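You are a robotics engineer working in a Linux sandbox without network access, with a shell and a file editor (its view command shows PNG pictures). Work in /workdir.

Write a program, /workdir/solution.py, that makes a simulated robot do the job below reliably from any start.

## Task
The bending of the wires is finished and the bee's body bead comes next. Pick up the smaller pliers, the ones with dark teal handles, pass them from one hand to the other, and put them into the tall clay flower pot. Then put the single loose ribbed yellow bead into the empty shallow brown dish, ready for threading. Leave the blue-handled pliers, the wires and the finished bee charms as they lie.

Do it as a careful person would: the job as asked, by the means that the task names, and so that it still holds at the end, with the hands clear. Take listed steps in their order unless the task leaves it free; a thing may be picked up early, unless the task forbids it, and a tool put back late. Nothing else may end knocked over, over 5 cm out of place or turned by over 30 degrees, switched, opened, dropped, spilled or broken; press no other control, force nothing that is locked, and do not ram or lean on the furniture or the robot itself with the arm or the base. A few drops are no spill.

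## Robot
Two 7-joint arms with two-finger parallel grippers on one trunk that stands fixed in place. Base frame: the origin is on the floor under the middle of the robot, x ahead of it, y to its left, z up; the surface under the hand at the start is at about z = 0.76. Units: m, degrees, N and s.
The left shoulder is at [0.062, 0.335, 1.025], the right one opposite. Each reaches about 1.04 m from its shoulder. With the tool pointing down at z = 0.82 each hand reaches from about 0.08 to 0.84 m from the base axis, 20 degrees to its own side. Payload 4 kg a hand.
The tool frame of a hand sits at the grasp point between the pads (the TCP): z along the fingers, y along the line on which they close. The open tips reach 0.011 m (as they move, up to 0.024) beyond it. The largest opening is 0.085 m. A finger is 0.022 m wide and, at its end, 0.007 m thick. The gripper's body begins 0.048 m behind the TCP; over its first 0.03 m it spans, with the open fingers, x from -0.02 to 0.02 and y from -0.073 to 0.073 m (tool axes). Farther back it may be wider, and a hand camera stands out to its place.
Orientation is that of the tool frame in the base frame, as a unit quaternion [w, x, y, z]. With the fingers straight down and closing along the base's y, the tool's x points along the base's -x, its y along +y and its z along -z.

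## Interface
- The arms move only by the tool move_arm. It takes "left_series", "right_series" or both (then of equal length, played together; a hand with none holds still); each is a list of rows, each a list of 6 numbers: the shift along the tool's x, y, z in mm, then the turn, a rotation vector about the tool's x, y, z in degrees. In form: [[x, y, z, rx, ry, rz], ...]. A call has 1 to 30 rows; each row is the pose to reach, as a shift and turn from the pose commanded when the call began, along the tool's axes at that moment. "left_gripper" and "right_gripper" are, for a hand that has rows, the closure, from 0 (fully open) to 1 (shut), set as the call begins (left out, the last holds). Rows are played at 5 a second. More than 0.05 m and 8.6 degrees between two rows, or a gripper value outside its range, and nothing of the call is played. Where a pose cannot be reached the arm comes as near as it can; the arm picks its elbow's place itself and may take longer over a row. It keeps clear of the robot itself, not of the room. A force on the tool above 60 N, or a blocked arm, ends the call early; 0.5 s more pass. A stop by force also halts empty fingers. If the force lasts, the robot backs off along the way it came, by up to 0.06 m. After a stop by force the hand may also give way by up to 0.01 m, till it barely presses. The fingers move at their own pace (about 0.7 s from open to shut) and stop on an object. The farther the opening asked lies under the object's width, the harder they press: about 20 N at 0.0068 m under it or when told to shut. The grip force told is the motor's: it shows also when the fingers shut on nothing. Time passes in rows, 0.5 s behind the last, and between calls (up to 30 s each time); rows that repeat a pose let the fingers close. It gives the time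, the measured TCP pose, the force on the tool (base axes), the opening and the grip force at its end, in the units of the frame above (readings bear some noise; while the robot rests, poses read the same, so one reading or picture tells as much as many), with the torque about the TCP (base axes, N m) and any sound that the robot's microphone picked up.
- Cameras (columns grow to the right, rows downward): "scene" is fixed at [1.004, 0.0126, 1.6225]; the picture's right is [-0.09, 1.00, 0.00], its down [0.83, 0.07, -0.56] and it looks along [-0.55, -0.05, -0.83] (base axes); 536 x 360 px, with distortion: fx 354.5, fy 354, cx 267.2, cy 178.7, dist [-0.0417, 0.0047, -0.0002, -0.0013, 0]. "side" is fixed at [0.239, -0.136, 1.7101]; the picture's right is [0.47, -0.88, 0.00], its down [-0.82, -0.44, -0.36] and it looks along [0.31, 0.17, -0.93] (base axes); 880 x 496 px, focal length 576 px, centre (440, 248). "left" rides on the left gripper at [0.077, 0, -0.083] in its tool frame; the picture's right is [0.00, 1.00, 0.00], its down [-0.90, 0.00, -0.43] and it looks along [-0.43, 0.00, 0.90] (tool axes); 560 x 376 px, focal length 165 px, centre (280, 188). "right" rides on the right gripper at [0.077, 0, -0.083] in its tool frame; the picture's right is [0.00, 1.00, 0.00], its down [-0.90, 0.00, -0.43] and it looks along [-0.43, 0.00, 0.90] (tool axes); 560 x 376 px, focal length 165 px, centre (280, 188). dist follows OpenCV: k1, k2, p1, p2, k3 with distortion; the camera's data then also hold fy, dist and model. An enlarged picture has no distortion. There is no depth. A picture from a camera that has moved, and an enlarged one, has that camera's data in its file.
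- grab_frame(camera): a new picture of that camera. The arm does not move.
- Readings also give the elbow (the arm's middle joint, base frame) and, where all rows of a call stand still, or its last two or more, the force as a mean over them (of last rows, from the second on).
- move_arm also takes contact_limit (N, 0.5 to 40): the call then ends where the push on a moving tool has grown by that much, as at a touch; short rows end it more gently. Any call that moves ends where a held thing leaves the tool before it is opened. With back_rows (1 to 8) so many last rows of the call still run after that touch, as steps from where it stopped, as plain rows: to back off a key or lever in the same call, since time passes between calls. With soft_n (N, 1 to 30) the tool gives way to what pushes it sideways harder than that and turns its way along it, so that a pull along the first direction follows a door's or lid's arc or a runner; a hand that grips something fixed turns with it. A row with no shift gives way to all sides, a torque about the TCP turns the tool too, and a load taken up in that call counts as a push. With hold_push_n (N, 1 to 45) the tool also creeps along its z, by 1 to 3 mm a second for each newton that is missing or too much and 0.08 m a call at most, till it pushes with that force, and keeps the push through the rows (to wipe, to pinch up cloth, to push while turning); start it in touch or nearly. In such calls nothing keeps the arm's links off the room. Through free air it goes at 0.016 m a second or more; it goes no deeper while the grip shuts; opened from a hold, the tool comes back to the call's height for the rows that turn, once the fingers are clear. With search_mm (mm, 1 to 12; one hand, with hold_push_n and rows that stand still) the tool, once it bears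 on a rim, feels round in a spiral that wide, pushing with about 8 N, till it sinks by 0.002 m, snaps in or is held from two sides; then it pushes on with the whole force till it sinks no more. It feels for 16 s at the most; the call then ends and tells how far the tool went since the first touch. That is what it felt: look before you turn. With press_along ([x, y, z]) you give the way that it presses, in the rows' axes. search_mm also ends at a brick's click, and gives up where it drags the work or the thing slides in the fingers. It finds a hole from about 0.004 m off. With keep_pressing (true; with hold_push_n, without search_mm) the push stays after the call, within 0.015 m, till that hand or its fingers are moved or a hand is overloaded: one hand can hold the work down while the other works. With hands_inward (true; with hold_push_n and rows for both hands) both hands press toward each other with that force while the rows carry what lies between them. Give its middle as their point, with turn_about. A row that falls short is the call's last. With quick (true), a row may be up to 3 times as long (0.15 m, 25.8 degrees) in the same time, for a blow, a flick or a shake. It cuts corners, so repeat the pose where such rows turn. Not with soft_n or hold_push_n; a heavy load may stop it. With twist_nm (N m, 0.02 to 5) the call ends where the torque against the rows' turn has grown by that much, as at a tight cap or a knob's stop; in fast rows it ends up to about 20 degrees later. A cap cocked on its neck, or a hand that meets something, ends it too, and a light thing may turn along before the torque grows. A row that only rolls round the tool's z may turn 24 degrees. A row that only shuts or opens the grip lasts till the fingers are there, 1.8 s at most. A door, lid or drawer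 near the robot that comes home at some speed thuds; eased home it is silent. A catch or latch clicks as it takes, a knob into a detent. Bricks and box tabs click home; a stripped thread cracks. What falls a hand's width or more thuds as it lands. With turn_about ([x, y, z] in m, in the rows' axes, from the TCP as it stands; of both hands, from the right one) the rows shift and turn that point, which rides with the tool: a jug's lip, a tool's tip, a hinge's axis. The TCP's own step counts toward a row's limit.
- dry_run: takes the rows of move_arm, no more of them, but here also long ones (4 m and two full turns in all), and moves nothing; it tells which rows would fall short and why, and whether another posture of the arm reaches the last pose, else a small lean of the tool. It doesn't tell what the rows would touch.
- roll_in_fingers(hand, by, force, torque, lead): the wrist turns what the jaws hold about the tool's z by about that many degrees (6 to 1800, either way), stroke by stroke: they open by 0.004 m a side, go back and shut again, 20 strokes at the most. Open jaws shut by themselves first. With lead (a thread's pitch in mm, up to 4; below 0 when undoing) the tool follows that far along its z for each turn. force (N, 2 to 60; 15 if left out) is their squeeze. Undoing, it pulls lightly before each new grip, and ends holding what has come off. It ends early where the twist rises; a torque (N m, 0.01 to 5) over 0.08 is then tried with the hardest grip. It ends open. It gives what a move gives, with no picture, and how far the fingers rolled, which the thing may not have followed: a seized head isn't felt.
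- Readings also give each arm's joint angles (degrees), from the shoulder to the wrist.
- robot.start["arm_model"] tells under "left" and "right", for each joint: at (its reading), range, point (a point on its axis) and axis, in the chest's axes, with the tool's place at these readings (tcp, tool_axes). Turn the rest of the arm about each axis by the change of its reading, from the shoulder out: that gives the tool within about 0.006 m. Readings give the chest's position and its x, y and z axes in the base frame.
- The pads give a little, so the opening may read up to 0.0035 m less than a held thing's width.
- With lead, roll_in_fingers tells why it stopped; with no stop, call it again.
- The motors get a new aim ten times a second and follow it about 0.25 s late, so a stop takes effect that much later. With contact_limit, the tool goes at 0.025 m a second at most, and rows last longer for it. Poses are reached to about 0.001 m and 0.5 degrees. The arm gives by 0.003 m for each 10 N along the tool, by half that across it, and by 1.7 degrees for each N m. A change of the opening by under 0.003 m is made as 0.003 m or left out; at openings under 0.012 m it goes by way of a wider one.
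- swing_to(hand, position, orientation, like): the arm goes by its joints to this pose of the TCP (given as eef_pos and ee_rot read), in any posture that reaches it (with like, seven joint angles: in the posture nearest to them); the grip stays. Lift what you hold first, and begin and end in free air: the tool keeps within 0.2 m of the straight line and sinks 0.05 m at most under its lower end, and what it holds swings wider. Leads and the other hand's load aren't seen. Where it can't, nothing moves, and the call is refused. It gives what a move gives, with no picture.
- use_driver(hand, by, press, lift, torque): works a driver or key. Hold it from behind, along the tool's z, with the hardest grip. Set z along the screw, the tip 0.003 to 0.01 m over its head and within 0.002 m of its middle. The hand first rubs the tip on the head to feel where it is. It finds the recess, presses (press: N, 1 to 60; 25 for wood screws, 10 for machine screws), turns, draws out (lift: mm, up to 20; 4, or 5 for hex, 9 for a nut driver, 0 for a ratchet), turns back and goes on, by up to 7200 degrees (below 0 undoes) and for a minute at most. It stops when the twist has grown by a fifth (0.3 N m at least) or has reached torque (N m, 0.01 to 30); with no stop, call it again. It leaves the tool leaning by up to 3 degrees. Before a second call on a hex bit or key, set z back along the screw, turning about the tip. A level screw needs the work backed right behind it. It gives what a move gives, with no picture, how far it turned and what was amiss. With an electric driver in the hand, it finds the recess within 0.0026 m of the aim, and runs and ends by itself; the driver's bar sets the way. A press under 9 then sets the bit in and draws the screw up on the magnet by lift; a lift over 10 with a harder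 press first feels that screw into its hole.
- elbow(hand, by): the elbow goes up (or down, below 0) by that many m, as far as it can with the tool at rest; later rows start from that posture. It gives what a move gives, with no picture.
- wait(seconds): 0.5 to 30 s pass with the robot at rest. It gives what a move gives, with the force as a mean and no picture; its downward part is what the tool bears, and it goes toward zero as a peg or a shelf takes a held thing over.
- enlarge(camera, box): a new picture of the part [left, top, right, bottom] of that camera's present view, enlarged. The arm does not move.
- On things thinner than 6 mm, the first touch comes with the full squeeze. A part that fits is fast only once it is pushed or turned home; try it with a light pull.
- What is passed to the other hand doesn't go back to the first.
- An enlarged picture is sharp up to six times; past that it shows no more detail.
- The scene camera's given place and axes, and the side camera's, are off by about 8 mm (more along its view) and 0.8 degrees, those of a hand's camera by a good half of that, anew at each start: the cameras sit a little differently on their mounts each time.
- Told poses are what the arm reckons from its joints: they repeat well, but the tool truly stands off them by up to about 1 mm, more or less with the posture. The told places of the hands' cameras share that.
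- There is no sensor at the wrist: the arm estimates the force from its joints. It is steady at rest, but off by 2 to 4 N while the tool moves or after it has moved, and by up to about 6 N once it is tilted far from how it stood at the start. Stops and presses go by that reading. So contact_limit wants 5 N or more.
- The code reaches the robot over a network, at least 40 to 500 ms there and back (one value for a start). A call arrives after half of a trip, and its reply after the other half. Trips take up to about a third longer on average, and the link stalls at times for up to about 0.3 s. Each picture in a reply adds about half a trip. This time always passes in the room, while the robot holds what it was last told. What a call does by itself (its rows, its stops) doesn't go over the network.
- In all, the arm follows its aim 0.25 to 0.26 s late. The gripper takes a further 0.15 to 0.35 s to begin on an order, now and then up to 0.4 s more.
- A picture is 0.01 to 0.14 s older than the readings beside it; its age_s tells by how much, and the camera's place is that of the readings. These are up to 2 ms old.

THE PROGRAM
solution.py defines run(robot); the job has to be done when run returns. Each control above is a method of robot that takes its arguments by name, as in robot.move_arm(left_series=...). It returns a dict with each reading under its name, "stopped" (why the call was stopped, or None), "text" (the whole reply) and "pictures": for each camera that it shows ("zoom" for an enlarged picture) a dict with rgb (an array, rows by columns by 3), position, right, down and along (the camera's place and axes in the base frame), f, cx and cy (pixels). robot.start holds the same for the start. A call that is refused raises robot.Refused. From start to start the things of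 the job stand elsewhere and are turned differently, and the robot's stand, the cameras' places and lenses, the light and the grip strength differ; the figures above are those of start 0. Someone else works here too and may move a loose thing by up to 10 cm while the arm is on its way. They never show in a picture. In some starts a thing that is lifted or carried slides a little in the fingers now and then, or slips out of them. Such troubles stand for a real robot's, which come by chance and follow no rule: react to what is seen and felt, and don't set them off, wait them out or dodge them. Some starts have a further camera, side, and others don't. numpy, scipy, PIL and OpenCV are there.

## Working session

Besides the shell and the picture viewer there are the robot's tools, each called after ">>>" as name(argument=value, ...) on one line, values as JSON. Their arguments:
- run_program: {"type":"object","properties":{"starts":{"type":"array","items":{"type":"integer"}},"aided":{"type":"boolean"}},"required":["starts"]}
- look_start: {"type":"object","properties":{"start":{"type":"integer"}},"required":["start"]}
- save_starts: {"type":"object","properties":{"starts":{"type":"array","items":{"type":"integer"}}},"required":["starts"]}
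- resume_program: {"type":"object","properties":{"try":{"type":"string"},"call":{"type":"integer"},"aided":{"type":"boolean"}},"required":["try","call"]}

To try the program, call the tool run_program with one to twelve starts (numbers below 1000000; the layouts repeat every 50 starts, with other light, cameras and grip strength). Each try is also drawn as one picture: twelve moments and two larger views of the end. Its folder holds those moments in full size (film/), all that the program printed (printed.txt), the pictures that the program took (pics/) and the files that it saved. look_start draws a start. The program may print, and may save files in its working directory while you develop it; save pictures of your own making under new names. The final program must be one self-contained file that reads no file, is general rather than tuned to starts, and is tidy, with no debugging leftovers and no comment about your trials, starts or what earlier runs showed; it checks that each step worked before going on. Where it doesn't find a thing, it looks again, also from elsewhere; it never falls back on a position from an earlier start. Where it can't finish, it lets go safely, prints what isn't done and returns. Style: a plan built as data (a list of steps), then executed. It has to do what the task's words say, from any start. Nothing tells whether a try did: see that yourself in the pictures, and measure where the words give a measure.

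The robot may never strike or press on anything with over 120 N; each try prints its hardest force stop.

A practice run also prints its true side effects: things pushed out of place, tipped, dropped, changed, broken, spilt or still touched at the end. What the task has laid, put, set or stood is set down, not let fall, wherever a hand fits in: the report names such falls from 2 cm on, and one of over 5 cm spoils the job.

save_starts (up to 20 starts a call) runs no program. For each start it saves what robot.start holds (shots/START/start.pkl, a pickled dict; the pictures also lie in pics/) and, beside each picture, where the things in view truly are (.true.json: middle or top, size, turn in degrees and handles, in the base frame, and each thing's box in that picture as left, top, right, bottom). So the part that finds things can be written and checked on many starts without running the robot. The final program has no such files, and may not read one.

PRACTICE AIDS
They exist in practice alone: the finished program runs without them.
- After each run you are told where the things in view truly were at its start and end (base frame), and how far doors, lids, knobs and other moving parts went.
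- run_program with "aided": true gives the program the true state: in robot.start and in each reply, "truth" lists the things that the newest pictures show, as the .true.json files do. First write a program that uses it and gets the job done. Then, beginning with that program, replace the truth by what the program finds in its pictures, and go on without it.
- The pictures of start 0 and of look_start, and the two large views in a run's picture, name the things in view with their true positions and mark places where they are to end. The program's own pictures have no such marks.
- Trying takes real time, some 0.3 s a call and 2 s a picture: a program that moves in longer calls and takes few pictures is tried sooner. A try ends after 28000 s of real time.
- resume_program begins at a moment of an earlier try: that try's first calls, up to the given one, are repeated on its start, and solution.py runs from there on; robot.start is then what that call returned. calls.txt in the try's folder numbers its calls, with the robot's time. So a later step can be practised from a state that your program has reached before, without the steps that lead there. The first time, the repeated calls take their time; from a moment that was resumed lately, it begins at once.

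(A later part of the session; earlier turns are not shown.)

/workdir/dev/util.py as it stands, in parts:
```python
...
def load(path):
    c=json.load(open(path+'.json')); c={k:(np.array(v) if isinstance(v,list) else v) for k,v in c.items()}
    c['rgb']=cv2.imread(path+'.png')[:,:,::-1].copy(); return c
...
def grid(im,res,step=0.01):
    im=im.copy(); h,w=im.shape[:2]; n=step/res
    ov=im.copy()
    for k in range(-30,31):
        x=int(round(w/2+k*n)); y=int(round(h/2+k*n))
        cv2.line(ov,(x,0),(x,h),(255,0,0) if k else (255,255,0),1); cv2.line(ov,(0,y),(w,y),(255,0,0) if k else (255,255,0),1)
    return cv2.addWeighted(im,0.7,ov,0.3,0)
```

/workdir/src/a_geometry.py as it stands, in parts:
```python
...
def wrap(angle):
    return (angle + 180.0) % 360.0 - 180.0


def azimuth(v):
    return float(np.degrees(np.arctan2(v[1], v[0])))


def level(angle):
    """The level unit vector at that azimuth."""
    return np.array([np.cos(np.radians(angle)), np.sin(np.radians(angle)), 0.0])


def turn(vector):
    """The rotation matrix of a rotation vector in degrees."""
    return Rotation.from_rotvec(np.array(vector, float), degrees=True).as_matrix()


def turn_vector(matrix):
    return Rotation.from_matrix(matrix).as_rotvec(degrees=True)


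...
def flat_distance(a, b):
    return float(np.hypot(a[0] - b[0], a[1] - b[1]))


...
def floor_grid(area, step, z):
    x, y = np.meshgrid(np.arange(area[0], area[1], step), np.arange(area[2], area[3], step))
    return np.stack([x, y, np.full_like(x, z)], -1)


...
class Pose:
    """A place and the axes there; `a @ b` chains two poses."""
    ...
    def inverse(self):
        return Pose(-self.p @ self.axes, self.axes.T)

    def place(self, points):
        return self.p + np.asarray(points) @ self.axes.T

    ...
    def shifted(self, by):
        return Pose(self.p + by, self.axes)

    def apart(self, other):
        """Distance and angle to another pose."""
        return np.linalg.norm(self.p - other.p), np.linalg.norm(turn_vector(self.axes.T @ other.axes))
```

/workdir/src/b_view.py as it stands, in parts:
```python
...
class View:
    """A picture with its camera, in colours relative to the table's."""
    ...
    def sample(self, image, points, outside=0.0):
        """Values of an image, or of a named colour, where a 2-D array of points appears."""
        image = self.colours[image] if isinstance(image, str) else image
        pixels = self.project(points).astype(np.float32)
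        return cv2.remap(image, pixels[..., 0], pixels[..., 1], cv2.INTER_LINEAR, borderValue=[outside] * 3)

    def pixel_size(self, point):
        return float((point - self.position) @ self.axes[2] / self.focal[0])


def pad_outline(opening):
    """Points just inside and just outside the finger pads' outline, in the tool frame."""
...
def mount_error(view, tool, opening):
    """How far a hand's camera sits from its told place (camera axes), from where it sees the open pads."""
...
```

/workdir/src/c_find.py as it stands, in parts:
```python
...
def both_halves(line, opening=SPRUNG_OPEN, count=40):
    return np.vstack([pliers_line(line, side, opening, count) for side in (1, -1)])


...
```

```bash
cd /workdir; cat > src/d_fit.py <<'E'
def fit_pliers(views, guess, opening, slack, gate=0.03):
    """The pliers' pose that best explains the teal handles in the views, and the quality of the fit.

    slack: how far the guess may be off, along (m) and about (degrees) each of the pliers' axes.
    """
    line = both_halves(HANDLE_LINE, opening, 45)
    slack = np.asarray(slack, float)
    pivot = np.array([-0.03, 0.0, 0.0])

    def moved(change):
        axes = turn(change[3:] * slack[3:])
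        return guess @ Pose(change[:3] * slack[:3] + pivot - axes @ pivot, axes)

    def ray_gaps(view, rays, points):
        offsets = points - view.position
        return np.sqrt(np.maximum((offsets ** 2).sum(1) - (rays @ offsets.T) ** 2, 0).min(1))

    evidence = []
    for view in views:
        teal = cv2.morphologyEx((view.colours["teal"] > 0.4).astype(np.uint8), cv2.MORPH_OPEN, np.ones((2, 2)))
        pixels = np.argwhere(teal)[:, ::-1]
        rays = view.rays(pixels[::max(len(pixels) // 3000, 1)])
        rays = rays[ray_gaps(view, rays, guess.place(line)) < gate]
        if len(rays) < 40:
            continue
        covered = cv2.dilate(teal, np.ones((3, 3))) | (view.colours["black"] > 0.5)
        free = cv2.distanceTransform(1 - covered, cv2.DIST_L2, 5) * view.pixel_size(guess.p)
        evidence.append((view, rays[::max(len(rays) // 250, 1)], free))
    if not evidence:
        return guess, 0.0

    def misses(change):
        """How far teal pixels lie from the handles, and the handles from pixels that could be or hide them."""
        points = moved(change).place(line)
        return [(np.maximum(ray_gaps(view, rays, points) - 0.7 * HANDLE_RADIUS, 0), view.sample(free, points[None])[0])
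                for view, rays, free in evidence]

    def residuals(change, scale):
        gaps = np.concatenate([part for pair in misses(change) for part in pair]) / scale
        return np.r_[np.sqrt(np.log1p(gaps ** 2)), change]

    def slopes(change, scale):
        steps = np.diag(np.r_[[0.0002] * 3, [0.3] * 3] / slack)
        return np.column_stack([(residuals(change + s, scale) - residuals(change - s, scale)) / (2 * s.max())
                                for s in steps])

    change = np.zeros(6)
    for scale in (0.006, 0.002):
        change = least_squares(residuals, change, slopes, args=(scale,), max_nfev=30).x
    stray, bare = (np.concatenate(part) for part in zip(*misses(change)))
    points = moved(change).place(line)[None]
    seen = np.max([view.sample(cv2.dilate(view.colours["teal"], np.ones((7, 7))), points)[0]
                   for view, _, _ in evidence], 0)
    return moved(change), float(min(np.mean(stray < 0.004), np.mean(bare < 0.002), 2 * np.mean(seen > 0.4)))


class Room:
    """How far each place on the table is from the nearest thing that a picture shows there."""

    STEP = 0.001

    def __init__(self, view, area, leave_out=(), radius=0.0, hidden_is_free=False):
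        self.grid = floor_grid(area, self.STEP, TABLE + 0.002)
        dark = cv2.morphologyEx((view.colours["light"] < 0.45).astype(np.uint8), cv2.MORPH_CLOSE, np.ones((7, 7)))
        parts = cv2.connectedComponents(dark)[1]
        gripper = cv2.dilate((np.isin(parts, parts[-1]) & (dark > 0)).astype(np.float32), np.ones((9, 9)))
        hidden = cv2.dilate(view.sample(gripper, self.grid, 1.0), np.ones((9, 9))) > 0
        light = np.log(view.sample("light", self.grid, 1.0) + 0.1)
        soft = cv2.GaussianBlur(light, (0, 0), 1.5)
        edges = np.hypot(*np.gradient(soft)) > 0.045
        tinted = cv2.GaussianBlur(view.sample("grey", self.grid, 1.0), (0, 0), 1.0) < 0.4
        taken = ((edges | tinted | self.wires(light)) & ~hidden).astype(np.uint8)
        for point in leave_out:
            column, row = np.round((point - self.grid[0, 0])[:2] / self.STEP)
            cv2.circle(taken, (int(column), int(row)), int(radius / self.STEP), 0, -1)
        _, parts, stats, _ = cv2.connectedComponentsWithStats(taken)
        taken = (taken > 0) & (stats[:, 2:4].max(1) >= 9)[parts]
        if not hidden_is_free:
            taken |= hidden
        self.distance = np.minimum(cv2.distanceTransform((~taken).astype(np.uint8), cv2.DIST_L2, 5) * self.STEP, 0.2)
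        self.beyond = 0.2 if hidden_is_free else 0.0

    @staticmethod
    def wires(light):
        """Thin dark lines that run on for some centimetres."""
        groove = cv2.GaussianBlur(light, (0, 0), 2.0) - light
        strength = np.zeros_like(groove)
        for angle in range(0, 180, 10):
            x, y, _ = level(angle) * 12 * 16
            stroke = cv2.line(np.zeros((27, 27), np.uint8), (int(208 - x), int(208 - y)), (int(208 + x), int(208 + y)),
                              255, 1, cv2.LINE_AA, 4).astype(np.float32)
            strength = np.maximum(strength, cv2.filter2D(groove, -1, stroke / stroke.sum()))
        return strength > 0.05

    def at(self, points):
        cells = np.round((np.asarray(points) - self.grid[0, 0])[..., 1::-1] / self.STEP).astype(int)
        inside = np.clip(cells, 0, np.array(self.distance.shape) - 1)
        return np.where((cells == inside).all(-1), self.distance[inside[..., 0], inside[..., 1]], self.beyond)


E
cat > src/e_hand.py <<'E'
# ----------------------------------------------------------------------------- the hands

FULLY_OPEN = 0.085
TIP_REACH, PAD_HALF_WIDTH = 0.0237, 0.011  # of nearly shut fingers, from the TCP
TOOL_LENGTH, ARM_REACH = 0.3095, 0.724  # wrist to TCP; shoulder to wrist with the elbow a little bent
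FINGERS_DOWN = np.diag([1.0, -1.0, -1.0])
REST_POSTURE = [0.0, 20.0, 0.0, 85.0, 0.0, 75.0, 0.0]


class Setback(Exception):
    """A step did not work out."""


def hand_balls(opening):
    """Balls (x, y, z, radius) that cover a hand, in the tool frame; the first four are its pads."""
    y = opening / 2
    pairs = [(0, y + 0.004, 0.014, 0.012), (0, y + 0.006, -0.004, 0.013), (0, y + 0.016, -0.028, 0.02),
             (0, 0.046 + y / 5, -0.068, 0.024), (0.058, 0.025, -0.15, 0.028)]
    singles = [(0, 0, -0.07, 0.026), (-0.042, 0, -0.099, 0.027), (0.079, 0, -0.097, 0.026)]
    singles += [(0, 0, z, 0.045) for z in np.arange(-0.125, -0.32, -0.045)]
    return np.array([(x, side * y, z, r) for x, y, z, r in pairs for side in (1, -1)] + singles)


def pointing(heading, pitch=0.0):
    """Tool axes with the camera towards the heading and the fingers swung that way from straight down."""
    return turn(UP * heading) @ turn([0, -pitch, 0]) @ FINGERS_DOWN


class Hand:
    """One arm with its gripper and camera."""

    def __init__(self, rig, name):
        self.rig, self.name = rig, name
        self.side = 1.0 if name == "left" else -1.0
        start = rig.robot.start
        self.shoulder = np.array(start["chest position"]) + start["arm_model"][name]["point"][1]
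        self.home = Pose([0.45, self.side * 0.33, 1.07], pointing(0.0, 10.0))
        self.reach = ARM_REACH
        self.asked_opening = FULLY_OPEN
        self.load = np.zeros((0, 3))  # points of what it holds, in the tool frame
        view = View(start["pictures"][name])
        self.lens = view
        self.mount = self.pose.inverse() @ Pose(view.position, view.axes.T)
        self.mount_error = mount_error(view, self.pose, self.opening)[0]

    @property
    def pose(self):
        w, x, y, z = self.rig.readings[self.name + "_ee_rot"]
        return Pose(self.rig.readings[self.name + "_eef_pos"], Rotation.from_quat([x, y, z, w]).as_matrix())

    @property
    def opening(self):
        return self.rig.readings[self.name + "_opening"]

    @property
    def holds(self):
        """The fingers were told to shut and something keeps them apart."""
        return self.asked_opening == 0 and 0.004 < self.opening < 0.03

    # Seeing

    def look(self, points=None):
        """A picture of the hand's camera, enlarged on the points if any are given."""
        if points is None:
            picture = self.rig.robot.grab_frame(camera=self.name)["pictures"][self.name]
        else:
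            local = (self.pose @ self.mount).local(points) - self.mount_error
            pixels = self.lens.centre + self.lens.focal * local[:, :2] / np.maximum(local[:, 2:], 0.01)
            low, high, size = pixels.min(0), pixels.max(0), self.lens.size
            half = size * np.clip(((high - low) / size).max(), 1 / 6, 0.95) / 2
            middle = np.clip((low + high) / 2, half, size - half)
            box = [int(v) for v in (*(middle - half), *(middle + half))]
            picture = self.rig.robot.enlarge(camera=self.name, box=box)["pictures"]["zoom"]
        return View(picture, self.lens.white, self.mount_error)

    def look_round(self, point, half):
        return self.look(point + half * np.array([level(a) for a in range(0, 360, 45)]))

    def calibrate(self):
        points = self.pose.place(pad_outline(self.opening + 0.03)[0])
        error, contrast = mount_error(self.look(points), self.pose, self.opening)
        if contrast > 0.3:
            self.mount_error = self.mount_error + error

    # Reach

    def outward(self, point):
        return azimuth(point - self.shoulder)

    def stretch(self, pose):
        return np.linalg.norm(pose.p - TOOL_LENGTH * pose.z - self.shoulder)

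    def lean_and_twist(self, pose):
        """The tool's turn away from straight down, and the camera's heading counted from straight outward."""
        axis = np.cross(-UP, pose.z)
        lean = axis / max(np.linalg.norm(axis), 1e-9) * np.degrees(np.arccos(np.clip(-pose.z[2], -1, 1)))
        return lean, wrap(azimuth(turn(-lean) @ pose.x) - self.outward(pose.p))

    def reaches(self, pose):
        return 0.3 < self.stretch(pose) < self.reach and abs(self.lean_and_twist(pose)[1]) < 125

    def drawn_in(self, pose):
        """The pose, moved level towards the shoulder as far as it takes to reach it."""
        wrist = pose.p - TOOL_LENGTH * pose.z - self.shoulder
        excess = np.hypot(*wrist[:2]) - np.sqrt(max((ARM_REACH + 0.002) ** 2 - wrist[2] ** 2, 0.01))
        return pose.shifted(-max(excess, 0.0) * level(azimuth(wrist)))

    def lowest(self, pose):
        """Height of the lowest part of the hand or of its load."""
        balls = hand_balls(self.opening)
        return np.r_[pose.place(balls[:, :3])[:, 2] - balls[:, 3], pose.place(self.load)[:, 2] - 0.005].min()

    # Moving

    def way(self, start, goal, step):
        """Poses from start to goal; the camera never swings past the shoulder, where the wrist has its stop."""
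        (lean_a, twist_a), (lean_b, twist_b) = self.lean_and_twist(start), self.lean_and_twist(goal)
        heading_a, heading_b = twist_a + self.outward(start.p), twist_b + self.outward(goal.p)
        if start.apart(goal)[1] < 20:
            heading_b = heading_a + wrap(heading_b - heading_a)
        angle = np.linalg.norm(lean_b - lean_a) + abs(heading_b - heading_a)
        count = int(max(np.linalg.norm(goal.p - start.p) / step, angle / min(7.5, 220 * step))) + 1
        return [Pose(start.p + t * (goal.p - start.p),
                     turn(lean_a + t * (lean_b - lean_a)) @ pointing(heading_a + t * (heading_b - heading_a)))
                for t in np.arange(1, count + 1) / count]

    def play(self, rows, opening=None, **options):
        if opening is not None:
            self.asked_opening = opening
            options[self.name + "_gripper"] = float(np.clip(1 - opening / FULLY_OPEN, 0, 1))
        held = self.holds and opening is None
        reply = self.rig.call("move_arm", **{self.name + "_series": rows}, **options)
        if held and reply["stopped"] and not options:
            self.rig.call("wait", seconds=0.7)
        return reply["stopped"]

    def follow(self, poses, opening=None, **options):
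        """Go through the poses; tells whether something stopped the hand."""
        poses, held = list(poses), self.holds and opening is None
        while poses:
            here, rows, last = self.pose.inverse(), [], self.pose
            while poses and len(rows) < 30 and self.pose.apart(poses[0])[1] < 160:
                gap, angle = last.apart(poses[0])
                if gap > 0.048 or angle > 8.4:
                    poses[:1] = self.way(last, poses[0], 0.03)
                last = poses.pop(0)
                row = here @ last
                rows.append([float(v) for v in (*(row.p * 1000), *turn_vector(row.axes))])
            stopped = self.play(rows, opening, **options)
            opening = None
            if held and not self.holds:
                raise Setback("it slipped out of the %s hand" % self.name)
            if stopped or self.pose.apart(last)[0] > 0.02:
                return bool(stopped)
        return False

    def check_at(self, goal):
        gap, angle = self.pose.apart(goal)
        if gap > 0.006 or angle > 3:
            raise Setback("the %s hand fell short of its aim by %.0f mm, %.0f degrees" % (self.name, gap * 1000, angle))

    def go(self, goal, opening=None, step=0.03):
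        """Straight to a pose, through free air."""
        self.follow(self.way(self.pose, goal, step), opening)
        self.check_at(goal)

    def feel_to(self, goal, force=7.0):
        """Slowly towards a pose; tells whether the hand met something first."""
        return self.follow(self.way(self.pose, goal, 0.003), contact_limit=force)

    def travel(self, goal, height, opening=None):
        """To a pose by a way on which all of the hand and its load crosses above the height."""
        def raised(pose):
            return self.drawn_in(pose.shifted(UP * max(height - self.lowest(pose), 0.0)))

        step = 0.03 if self.holds else 0.04
        for _ in range(2):
            first, last = raised(self.pose), raised(goal)
            corners = [self.pose, first] + [raised(pose) for pose in self.way(first, last, step)] + [goal]
            poses = [pose for a, b in zip(corners, corners[1:]) if a.apart(b)[0] > 0.001 or a.apart(b)[1] > 0.2
                     for pose in self.way(a, b, 0.046 if b.apart(a)[0] < 0.046 else step)]
            blocked = self.follow(poses or [goal], opening)
            gap, angle = self.pose.apart(goal)
            if blocked or (gap < 0.006 and angle < 3):
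                break
            if self.holds:
                self.rig.call("elbow", hand=self.name, by=0.2)
            else:
                self.unwind(height)
        self.check_at(goal)

    def unwind(self, height):
        """Rise, and swing to the home pose in a relaxed posture of the arm."""
        above = self.drawn_in(self.pose.shifted(UP * max(height + 0.06 - self.lowest(self.pose), 0.0)))
        self.follow(self.way(self.pose, above, 0.04))
        if flat_distance(self.pose.p, self.home.p) > 0.3:
            self.follow(self.way(self.pose, Pose(self.home.p, self.pose.axes), 0.04))
        self.swing_home()

    def swing_home(self):
        x, y, z, w = Rotation.from_matrix(self.home.axes).as_quat()
        try:
            self.rig.call("swing_to", hand=self.name, position=self.home.p.tolist(),
                          orientation=[float(v) for v in (w, x, y, z)], like=REST_POSTURE)
        except self.rig.robot.Refused:
            self.follow(self.way(self.pose, self.home, 0.04))

    def set_fingers(self, opening):
        """Open or shut on the spot, and wait till the fingers have come to rest."""
        self.play([[0.0] * 6] * 5, opening)
        for _ in range(3):
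            squeezing = self.rig.readings[self.name + "_finger_force"] > 6
            if squeezing if opening == 0 else abs(self.opening - opening) < 0.004:
                break
            self.rig.call("wait", seconds=0.5)
        if opening > 0:
            self.load = np.zeros((0, 3))


class Rig:
    """The robot: its latest readings, its hands and its fixed cameras."""

    def __init__(self, robot):
        self.robot = robot
        self.readings = robot.start
        self.left, self.right = Hand(self, "left"), Hand(self, "right")
        self.first_views = {name: View(robot.start["pictures"][name])
                            for name in ("scene", "side") if name in robot.start["pictures"]}

    def call(self, control, **arguments):
        self.readings = getattr(self.robot, control)(**arguments)
        return self.readings

    def other(self, hand):
        return self.right if hand is self.left else self.left

    def fixed_view(self, name):
        return View(self.robot.grab_frame(camera=name)["pictures"][name], self.first_views[name].white)


E
```

```text
(no output)
```

```bash
cd /workdir; ls -la . src dev runs; cat src/a_geometry.py src/b_view.py
```

```text
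.:
total 36
drwxr-xr-x  8 agent agent 4096 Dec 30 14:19 .
drwxr-xr-x 22 root  root  4096 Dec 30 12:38 ..
drwxr-xr-x  2 agent agent 4096 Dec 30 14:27 dev
drwxr-xr-x  2 agent agent 4096 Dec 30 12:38 pics
drwxr-xr-x  9 agent agent 4096 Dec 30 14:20 runs
drwxr-xr-x 52 agent agent 4096 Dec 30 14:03 shots
-rw-r--r--  1 agent agent 2508 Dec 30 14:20 solution.py
drwxr-xr-x  2 agent agent 4096 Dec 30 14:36 src
drwxr-xr-x  3 agent agent 4096 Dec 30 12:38 start0

dev:
total 56
drwxr-xr-x 2 agent agent 4096 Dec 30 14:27 .
drwxr-xr-x 8 agent agent 4096 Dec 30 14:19 ..
-rw-r--r-- 1 agent agent 1647 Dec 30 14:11 base.py
-rw-r--r-- 1 agent agent 1454 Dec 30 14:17 colors.py
-rw-r--r-- 1 agent agent  427 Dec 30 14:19 lib.py
-rw-r--r-- 1 agent agent  663 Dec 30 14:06 mont.py
-rw-r--r-- 1 agent agent  805 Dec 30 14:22 sfm.pkl
-rw-r--r-- 1 agent agent  943 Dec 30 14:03 summ.py
-rw-r--r-- 1 agent agent  868 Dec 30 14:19 t_cal.py
-rw-r--r-- 1 agent agent 1726 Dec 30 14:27 t_chroma.py
-rw-r--r-- 1 agent agent 1326 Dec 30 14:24 t_find.py
-rw-r--r-- 1 agent agent 2857 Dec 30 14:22 t_sfm.py
-rw-r--r-- 1 agent agent  381 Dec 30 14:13 truth.py
-rw-r--r-- 1 agent agent 1192 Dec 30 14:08 util.py

runs:
total 36
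drwxr-xr-x 9 agent agent 4096 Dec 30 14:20 .
drwxr-xr-x 8 agent agent 4096 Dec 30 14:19 ..
drwxr-xr-x 4 agent agent 4096 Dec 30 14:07 004_start0
drwxr-xr-x 4 agent agent 4096 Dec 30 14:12 005_start0
drwxr-xr-x 4 agent agent 4096 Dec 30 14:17 006_start0
drwxr-xr-x 4 agent agent 4096 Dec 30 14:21 007_start0
drwxr-xr-x 4 agent agent 4096 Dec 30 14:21 007_start16
drwxr-xr-x 4 agent agent 4096 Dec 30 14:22 007_start48
drwxr-xr-x 4 agent agent 4096 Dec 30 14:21 007_start49

src:
total 48
drwxr-xr-x 2 agent agent  4096 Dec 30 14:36 .
drwxr-xr-x 8 agent agent  4096 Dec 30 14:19 ..
-rw-r--r-- 1 agent agent  2596 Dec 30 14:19 a_geometry.py
-rw-r--r-- 1 agent agent  5396 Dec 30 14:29 b_view.py
-rw-r--r-- 1 agent agent  7781 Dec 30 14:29 c_find.py
-rw-r--r-- 1 agent agent  5156 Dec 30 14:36 d_fit.py
-rw-r--r-- 1 agent agent 11235 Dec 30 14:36 e_hand.py
"""Pass the teal pliers from hand to hand into the flower pot, then put the loose bead into the dish."""
from collections import namedtuple

import cv2
import numpy as np
from scipy.optimize import least_squares, minimize
from scipy.spatial.transform import Rotation

# ----------------------------------------------------------------------------- geometry (m, degrees)

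TABLE = 0.76
UP = np.array([0.0, 0.0, 1.0])
WORK_AREA = (0.15, 1.15, -0.6, 0.6)  # x from, x to, y from, y to


def unit(v):
    v = np.asarray(v, float)
    return v / np.linalg.norm(v)


def wrap(angle):
    return (angle + 180.0) % 360.0 - 180.0


def azimuth(v):
    return float(np.degrees(np.arctan2(v[1], v[0])))


def level(angle):
    """The level unit vector at that azimuth."""
    return np.array([np.cos(np.radians(angle)), np.sin(np.radians(angle)), 0.0])


def turn(vector):
    """The rotation matrix of a rotation vector in degrees."""
    return Rotation.from_rotvec(np.array(vector, float), degrees=True).as_matrix()


def turn_vector(matrix):
    return Rotation.from_matrix(matrix).as_rotvec(degrees=True)


def axes_from(z, x):
    """Axes with that z, and with x as near as may be to the one given."""
    z = unit(z)
    x = unit(x - z * np.dot(x, z))
    return np.column_stack([x, np.cross(z, x), z])


def flat_distance(a, b):
    return float(np.hypot(a[0] - b[0], a[1] - b[1]))


def ramp(value, low, high):
    return np.clip((value - low) / (high - low), 0.0, 1.0)


def floor_grid(area, step, z):
    x, y = np.meshgrid(np.arange(area[0], area[1], step), np.arange(area[2], area[3], step))
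    return np.stack([x, y, np.full_like(x, z)], -1)


def area_round(point, half):
    return point[0] - half, point[0] + half, point[1] - half, point[1] + half


class Pose:
    """A place and the axes there; `a @ b` chains two poses."""

    def __init__(self, p, axes):
        self.p = np.array(p, float)
        self.axes = np.array(axes, float)
        self.x, self.y, self.z = self.axes.T

    def __matmul__(self, other):
        return Pose(self.place(other.p), self.axes @ other.axes)

    def inverse(self):
        return Pose(-self.p @ self.axes, self.axes.T)

    def place(self, points):
        return self.p + np.asarray(points) @ self.axes.T

    def local(self, points):
        return (np.asarray(points) - self.p) @ self.axes

    def shifted(self, by):
        return Pose(self.p + by, self.axes)

    def apart(self, other):
        """Distance and angle to another pose."""
        return np.linalg.norm(self.p - other.p), np.linalg.norm(turn_vector(self.axes.T @ other.axes))


# ----------------------------------------------------------------------------- pictures

class View:
    """A picture with its camera, in colours relative to the table's."""

    def __init__(self, picture, white=None, mount_error=(0.0, 0.0, 0.0)):
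        self.axes = np.array([picture["right"], picture["down"], picture["along"]], float)
        self.position = np.array(picture["position"], float) + np.asarray(mount_error) @ self.axes
        self.focal = np.array([picture["f"], picture.get("fy") or picture["f"]], float)
        self.centre = np.array([picture["cx"], picture["cy"]], float) - 0.5
        self.dist = picture.get("dist")
        self.rgb = np.asarray(picture["rgb"], np.float32)
        self.size = np.array(self.rgb.shape[1::-1])
        self.white = self.table_colour() if white is None else white
        self.rgb = self.rgb / self.white
        self.colours = self.classify(cv2.GaussianBlur(self.rgb, (0, 0), 0.6))

    @staticmethod
    def classify(rgb):
        """How much each pixel looks like each material, from 0 to 1."""
        r, g, b = np.moveaxis(rgb, -1, 0)
        light = (r + g + b) / 3
        red = (r - g) / (r + g + 0.06)
        warm = (g - b) / (g + b + 0.06)
        tint = np.abs(red) + np.abs(warm)
        clay = ramp(red - 0.5 * warm, 0.115, 0.145)
        return {
            "light": light,
            "red": red,
            "warm": warm,
            "grey": ramp(tint, 0.14, 0.07) * ramp(light, 0.3, 0.45),
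            "black": ramp(tint, 0.2, 0.1) * ramp(light, 0.42, 0.3),
            "pot": clay,
            "dish": ramp(red, 0.06, 0.11) * ramp(warm - red, 0.025, 0.0) * (1 - clay),
            "yellow": ramp(warm - 2 * np.abs(red), 0.04, 0.18) * ramp(g, 0.2, 0.3),
            "teal": ramp(-red, 0.04, 0.12) * ramp(np.abs(warm), 0.09, 0.055) * ramp(light, 0.7, 0.5),
        }

    def table_colour(self):
        samples = self.sample(self.rgb, floor_grid((0.45, 0.9, -0.3, 0.3), 0.01, TABLE)).reshape(-1, 3)
        samples = samples[(samples.sum(1) > 250) & (samples.min(1) > 0.7 * samples.max(1))]
        return np.median(samples, 0) if len(samples) > 20 else np.full(3, 185.0, np.float32)

    def project(self, points):
        """Pixel places of points; those out of the field of view land far outside the picture."""
        local = (np.asarray(points) - self.position) @ self.axes.T
        xy = local[..., :2] / np.maximum(local[..., 2:], 1e-6)
        if self.dist is not None:
            k1, k2, p1, p2, k3 = self.dist
            xy = np.clip(xy, -2.0, 2.0)
            x, y = xy[..., 0], xy[..., 1]
            r2 = x * x + y * y
            near = np.minimum(r2, 1.5)
            gain = 1 + near * (k1 + near * (k2 + near * k3))
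            xy = np.stack([x * gain + 2 * p1 * x * y + p2 * (r2 + 2 * x * x),
                           y * gain + p1 * (r2 + 2 * y * y) + 2 * p2 * x * y], -1)
        return np.clip(self.centre + self.focal * xy, -9999.0, 9999.0)

    def rays(self, pixels):
        """Unit rays through pixels of a picture that has no distortion."""
        xy = (np.asarray(pixels) - self.centre) / self.focal
        rays = np.column_stack([xy, np.ones(len(xy))]) @ self.axes
        return rays / np.linalg.norm(rays, axis=1, keepdims=True)

    def sample(self, image, points, outside=0.0):
        """Values of an image, or of a named colour, where a 2-D array of points appears."""
        image = self.colours[image] if isinstance(image, str) else image
        pixels = self.project(points).astype(np.float32)
        return cv2.remap(image, pixels[..., 0], pixels[..., 1], cv2.INTER_LINEAR, borderValue=[outside] * 3)

    def pixel_size(self, point):
        return float((point - self.position) @ self.axes[2] / self.focal[0])


def pad_outline(opening):
    """Points just inside and just outside the finger pads' outline, in the tool frame."""
    inside, outside = [], []
    for side in (-1, 1):
        y = side * opening / 2
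        edges = [([(x, y, 0.011) for x in np.linspace(-0.007, 0.007, 12)], (0, 0, 1)),
                 ([(-0.011, y, z) for z in np.linspace(-0.022, 0.006, 16)], (-1, 0, 0)),
                 ([(0.0098, y + side * t, 0.0095) for t in np.linspace(0.001, 0.005, 6)], (0.8, 0, 0.6))]
        for points, normal in edges:
            inside += points
            outside += [normal] * len(points)
    return np.array(inside), np.array(outside, float)


def mount_error(view, tool, opening):
    """How far a hand's camera sits from its told place (camera axes), from where it sees the open pads."""
    points, normals = pad_outline(opening)
    points, normals = tool.place(points), normals @ tool.axes.T
    light = np.log(np.minimum(view.colours["light"], 0.8) + 0.1).astype(np.float32)

    def contrast(errors, margin):
        seen = points - (errors @ view.axes)[:, None]
        step = view.sample(light, seen + margin * normals) - view.sample(light, seen - margin * normals)
        return np.clip(step, -0.2, 1.5).mean(1) - 200.0 * (errors ** 2).sum(1)

    best = np.zeros(3)
    for span, step, margin in ((0.016, 0.0012, 0.002), (0.002, 0.0004, 0.001), (0.0006, 0.0002, 0.0007)):
        ticks = np.arange(-span, span + step / 2, step)
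        errors = best + np.stack(np.meshgrid(ticks, ticks, ticks), -1).reshape(-1, 3)
        scores = contrast(errors, margin)
        best = errors[np.argmax(scores)]
    return best, float(scores.max())
```

```bash
cd /workdir; cat src/c_find.py src/d_fit.py
```

```text
# ----------------------------------------------------------------------------- finding things

# A thing as seen: its place, the azimuth of its long axis, and how well the picture fits (0 to 1).
Sighting = namedtuple("Sighting", "p heading score")
# A round vessel: the name of its colour and its outer circles (height, radius), the rim first.
Vessel = namedtuple("Vessel", "colour circles")
POT = Vessel("pot", ((0.112, 0.061), (0.086, 0.058), (0.0, 0.040)))
DISH = Vessel("dish", ((0.021, 0.050), (0.0, 0.040)))
POT_RIM, POT_FLOOR, POT_MOUTH = TABLE + 0.112, TABLE + 0.007, 0.052
DISH_FLOOR, DISH_FLOOR_RADIUS = TABLE + 0.005, 0.036
BEAD_RADIUS, BEAD_HALF_LENGTH = 0.0055, 0.010

# The pliers' frame lies in the joint: x towards the nose, z across the flat side. Lines of the half
# on the +y side, with the pliers sprung open.
SPRUNG_OPEN = 22.6
HANDLE_LINE = np.array([(-22.8, 13.0), (-30, 17.8), (-40, 24.1), (-50, 29.0), (-55, 30.9), (-60, 32.0),
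                        (-70, 32.7), (-79, 31.9)]) / 1000
METAL_LINE = np.array([(-20, 11.3), (-8, 4.5), (0, 0), (10, -4.5), (29, -8.3), (45, -9.7)]) / 1000
HANDLE_RADIUS = 0.0044
PLIERS_HEIGHT = TABLE + 0.005


def pliers_line(line, side, opening=SPRUNG_OPEN, count=40):
    """Evenly spaced points of one half's line, in the pliers' frame."""
    way = np.r_[0, np.cumsum(np.linalg.norm(np.diff(line, axis=0), axis=1))]
    at = np.linspace(0, way[-1], count)
    points = np.column_stack([np.interp(at, way, line[:, 0]), np.interp(at, way, line[:, 1]), np.zeros(count)])
    return points @ turn(UP * (SPRUNG_OPEN - opening) / 2).T * [1, side, 1]


def both_halves(line, opening=SPRUNG_OPEN, count=40):
    return np.vstack([pliers_line(line, side, opening, count) for side in (1, -1)])


def pliers_body(opening=SPRUNG_OPEN):
    return np.vstack([both_halves(HANDLE_LINE, opening, 14), both_halves(METAL_LINE, opening, 14)])


def lying(sighting):
    return Pose(sighting.p, axes_from(UP, level(sighting.heading)))


def peaks(scores, radius, count):
    """Indices of the highest well-separated peaks of a 2-D array."""
    scores = scores.astype(np.float32)
    for _ in range(count):
        row, column = np.unravel_index(np.argmax(scores), scores.shape)
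        if scores[row, column] <= 0:
            return
        yield row, column
        cv2.circle(scores, (int(column), int(row)), radius, 0.0, -1)


def outline_fit(view, vessel, centres, margin):
    """For each centre, the share of the vessel's outline that parts its colour from another."""
    normals = np.array([level(a) for a in range(0, 360, 12)])
    rim = TABLE + vessel.circles[0][0]
    outline = None
    for height, radius in vessel.circles:
        circle = (centres + UP * height)[:, None] + radius * normals
        scale = (view.position[2] - rim) / (view.position[2] - TABLE - height)
        circle = view.position + (circle - view.position) * scale
        further = True if outline is None else ((circle - outline) * normals).sum(-1, keepdims=True) > 0
        outline = np.where(further, circle, circle if outline is None else outline)
    inside, outside = outline - margin * normals, outline + margin * normals
    shown = 1 - np.maximum(view.sample("black", inside, 1.0), view.sample("black", outside, 1.0))
    edge = view.sample(vessel.colour, inside) * (1 - view.sample(vessel.colour, outside))
    return (edge * shown).sum(1) / np.maximum(shown.sum(1), 0.7 * len(normals))


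def find_vessel(view, area, vessel):
    grid = floor_grid(area, 0.007, TABLE)
    scores = outline_fit(view, vessel, grid.reshape(-1, 3), 0.006).reshape(grid.shape[:2])
    found = []
    for index in peaks(scores, 10, 3):
        near = floor_grid(area_round(grid[index], 0.01), 0.001, TABLE).reshape(-1, 3)
        fit = outline_fit(view, vessel, near, 0.005) + outline_fit(view, vessel, near, 0.002)
        found.append(Sighting(near[fit > 0.97 * fit.max() - 1e-6].mean(0), 0.0, float(scores[index])))
    return found


def find_pot(view, area):
    return find_vessel(view, area, POT)


def find_dish(view, area):
    return find_vessel(view, area, DISH)


def find_pliers(view, area):
    """Pliers lying on the table, by their dark shape and the colour of their handles."""
    step, half, middle = 0.002, 42, np.array([-0.02, 0.0, 0.0])
    grid = floor_grid(area, step, PLIERS_HEIGHT)
    light = view.sample("light", grid)
    ground = cv2.morphologyEx(light, cv2.MORPH_CLOSE, cv2.getStructuringElement(cv2.MORPH_ELLIPSE, (13, 13)))
    dark = cv2.GaussianBlur(np.maximum(1 - (light + 0.1) / (ground + 0.1) - 0.1, 0), (0, 0), 1.0)
    dark = cv2.copyMakeBorder(dark, half, half, half, half, cv2.BORDER_CONSTANT)
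    disc = cv2.circle(np.zeros((2 * half + 1,) * 2, np.float32), (half, half), half - 6, 1.0, -1)
    energy = np.sqrt(np.maximum(cv2.matchTemplate(dark * dark, disc, cv2.TM_CCORR), 0) + 1.0)
    headings, fits = np.arange(0, 360, 8), []
    for heading in headings:
        shape = np.zeros_like(disc)
        for line, shade in ((METAL_LINE, 0.6), (HANDLE_LINE, 1.0)):
            for x, y, _ in (both_halves(line) - middle) @ turn(UP * heading).T / step + half:
                cv2.circle(shape, (int(x * 16), int(y * 16)), 30, shade, -1, shift=4)
        shape = cv2.GaussianBlur(shape, (0, 0), 1.0)
        shape -= disc * shape.sum() / disc.sum()
        fits.append(cv2.matchTemplate(dark, shape / np.linalg.norm(shape), cv2.TM_CCORR) / energy)
    fits, found = np.array(fits), []
    for row, column in peaks(fits.max(0), 25, 6):
        heading = float(headings[np.argmax(fits[:, row, column])])
        seen = Sighting(grid[row, column] - turn(UP * heading) @ middle, heading, 0.0)
        handles = lying(seen).place(both_halves(HANDLE_LINE))[None]
        red, warm = (float(np.median(view.sample(name, handles))) for name in ("red", "warm"))
        teal = ramp(-red, 0.0, 0.03) * ramp(warm - 0.4 * red, -0.04, -0.015)
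        found.append(seen._replace(score=float(fits[:, row, column].max() * (0.3 + 0.7 * teal))))
    return found


def find_bead(view, area, height=TABLE + BEAD_RADIUS):
    """Yellow blobs of the bead's size; one with a black head at its end is a bee charm's body."""
    step = 0.001 if area[1] - area[0] > 0.4 else 0.0005
    grid = floor_grid(area, step, height)
    mask = (view.sample("yellow", grid) > 0.35).astype(np.uint8)
    mask = cv2.morphologyEx(mask, cv2.MORPH_CLOSE, np.ones((5, 5), np.uint8))
    found = []
    for contour in cv2.findContours(mask, cv2.RETR_EXTERNAL, cv2.CHAIN_APPROX_SIMPLE)[0]:
        m = cv2.moments(cv2.convexHull(contour))
        if m["m00"] * step ** 2 < 3e-5:
            continue
        p = grid[0, 0] + np.array([m["m10"], m["m01"], 0.0]) / m["m00"] * step
        slope = (view.position - p)[:2] / (view.position - p)[2]
        spread = np.array([[m["mu20"], m["mu11"]], [m["mu11"], m["mu02"]]]) / m["m00"] * step ** 2
        values, vectors = np.linalg.eigh(4 * spread - np.outer(slope, slope) * BEAD_RADIUS ** 2)
        half_width, half_length = np.sqrt(np.maximum(values, 0))
        misfit = np.hypot(half_width - BEAD_RADIUS, half_length - BEAD_HALF_LENGTH)
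        heading = azimuth(vectors[:, 1])
        blurred = view.pixel_size(p) > 0.0012
        ends = range(0, 360, 30) if blurred else (0, 180)
        spot = floor_grid(area_round(p, 0.0026), 0.0013, height).reshape(-1, 3)
        heads = view.sample("light", np.array([spot + 0.014 * level(heading + a) for a in ends]), 1.0).mean(1)
        ring = view.sample("light", np.array([[p + 0.028 * level(a) for a in range(0, 360, 15)]]), 1.0)
        loose = ramp(heads.min() / max(np.median(ring), 0.05), 0.5, 0.7)
        size = ramp(misfit, 0.005 + 1.5 * view.pixel_size(p), 0.002)
        found.append(Sighting(p, heading, float(size * (0.2 + 0.8 * loose))))
    return found


def fit_pliers(views, guess, opening, slack, gate=0.03):
    """The pliers' pose that best explains the teal handles in the views, and the quality of the fit.

    slack: how far the guess may be off, along (m) and about (degrees) each of the pliers' axes.
    """
    line = both_halves(HANDLE_LINE, opening, 45)
    slack = np.asarray(slack, float)
    pivot = np.array([-0.03, 0.0, 0.0])

    def moved(change):
        axes = turn(change[3:] * slack[3:])
        return guess @ Pose(change[:3] * slack[:3] + pivot - axes @ pivot, axes)

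    def ray_gaps(view, rays, points):
        offsets = points - view.position
        return np.sqrt(np.maximum((offsets ** 2).sum(1) - (rays @ offsets.T) ** 2, 0).min(1))

    evidence = []
    for view in views:
        teal = cv2.morphologyEx((view.colours["teal"] > 0.4).astype(np.uint8), cv2.MORPH_OPEN, np.ones((2, 2)))
        pixels = np.argwhere(teal)[:, ::-1]
        rays = view.rays(pixels[::max(len(pixels) // 3000, 1)])
        rays = rays[ray_gaps(view, rays, guess.place(line)) < gate]
        if len(rays) < 40:
            continue
        covered = cv2.dilate(teal, np.ones((3, 3))) | (view.colours["black"] > 0.5)
        free = cv2.distanceTransform(1 - covered, cv2.DIST_L2, 5) * view.pixel_size(guess.p)
        evidence.append((view, rays[::max(len(rays) // 250, 1)], free))
    if not evidence:
        return guess, 0.0

    def misses(change):
        """How far teal pixels lie from the handles, and the handles from pixels that could be or hide them."""
        points = moved(change).place(line)
        return [(np.maximum(ray_gaps(view, rays, points) - 0.7 * HANDLE_RADIUS, 0), view.sample(free, points[None])[0])
                for view, rays, free in evidence]

    def residuals(change, scale):
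        gaps = np.concatenate([part for pair in misses(change) for part in pair]) / scale
        return np.r_[np.sqrt(np.log1p(gaps ** 2)), change]

    def slopes(change, scale):
        steps = np.diag(np.r_[[0.0002] * 3, [0.3] * 3] / slack)
        return np.column_stack([(residuals(change + s, scale) - residuals(change - s, scale)) / (2 * s.max())
                                for s in steps])

    change = np.zeros(6)
    for scale in (0.006, 0.002):
        change = least_squares(residuals, change, slopes, args=(scale,), max_nfev=30).x
    stray, bare = (np.concatenate(part) for part in zip(*misses(change)))
    points = moved(change).place(line)[None]
    seen = np.max([view.sample(cv2.dilate(view.colours["teal"], np.ones((7, 7))), points)[0]
                   for view, _, _ in evidence], 0)
    return moved(change), float(min(np.mean(stray < 0.004), np.mean(bare < 0.002), 2 * np.mean(seen > 0.4)))


class Room:
    """How far each place on the table is from the nearest thing that a picture shows there."""

    STEP = 0.001

    def __init__(self, view, area, leave_out=(), radius=0.0, hidden_is_free=False):
        self.grid = floor_grid(area, self.STEP, TABLE + 0.002)
        dark = cv2.morphologyEx((view.colours["light"] < 0.45).astype(np.uint8), cv2.MORPH_CLOSE, np.ones((7, 7)))
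        parts = cv2.connectedComponents(dark)[1]
        gripper = cv2.dilate((np.isin(parts, parts[-1]) & (dark > 0)).astype(np.float32), np.ones((9, 9)))
        hidden = cv2.dilate(view.sample(gripper, self.grid, 1.0), np.ones((9, 9))) > 0
        light = np.log(view.sample("light", self.grid, 1.0) + 0.1)
        soft = cv2.GaussianBlur(light, (0, 0), 1.5)
        edges = np.hypot(*np.gradient(soft)) > 0.045
        tinted = cv2.GaussianBlur(view.sample("grey", self.grid, 1.0), (0, 0), 1.0) < 0.4
        taken = ((edges | tinted | self.wires(light)) & ~hidden).astype(np.uint8)
        for point in leave_out:
            column, row = np.round((point - self.grid[0, 0])[:2] / self.STEP)
            cv2.circle(taken, (int(column), int(row)), int(radius / self.STEP), 0, -1)
        _, parts, stats, _ = cv2.connectedComponentsWithStats(taken)
        taken = (taken > 0) & (stats[:, 2:4].max(1) >= 9)[parts]
        if not hidden_is_free:
            taken |= hidden
        self.distance = np.minimum(cv2.distanceTransform((~taken).astype(np.uint8), cv2.DIST_L2, 5) * self.STEP, 0.2)
        self.beyond = 0.2 if hidden_is_free else 0.0

    @staticmethod
    def wires(light):
        """Thin dark lines that run on for some centimetres."""
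        groove = cv2.GaussianBlur(light, (0, 0), 2.0) - light
        strength = np.zeros_like(groove)
        for angle in range(0, 180, 10):
            x, y, _ = level(angle) * 12 * 16
            stroke = cv2.line(np.zeros((27, 27), np.uint8), (int(208 - x), int(208 - y)), (int(208 + x), int(208 + y)),
                              255, 1, cv2.LINE_AA, 4).astype(np.float32)
            strength = np.maximum(strength, cv2.filter2D(groove, -1, stroke / stroke.sum()))
        return strength > 0.05

    def at(self, points):
        cells = np.round((np.asarray(points) - self.grid[0, 0])[..., 1::-1] / self.STEP).astype(int)
        inside = np.clip(cells, 0, np.array(self.distance.shape) - 1)
        return np.where((cells == inside).all(-1), self.distance[inside[..., 0], inside[..., 1]], self.beyond)
```

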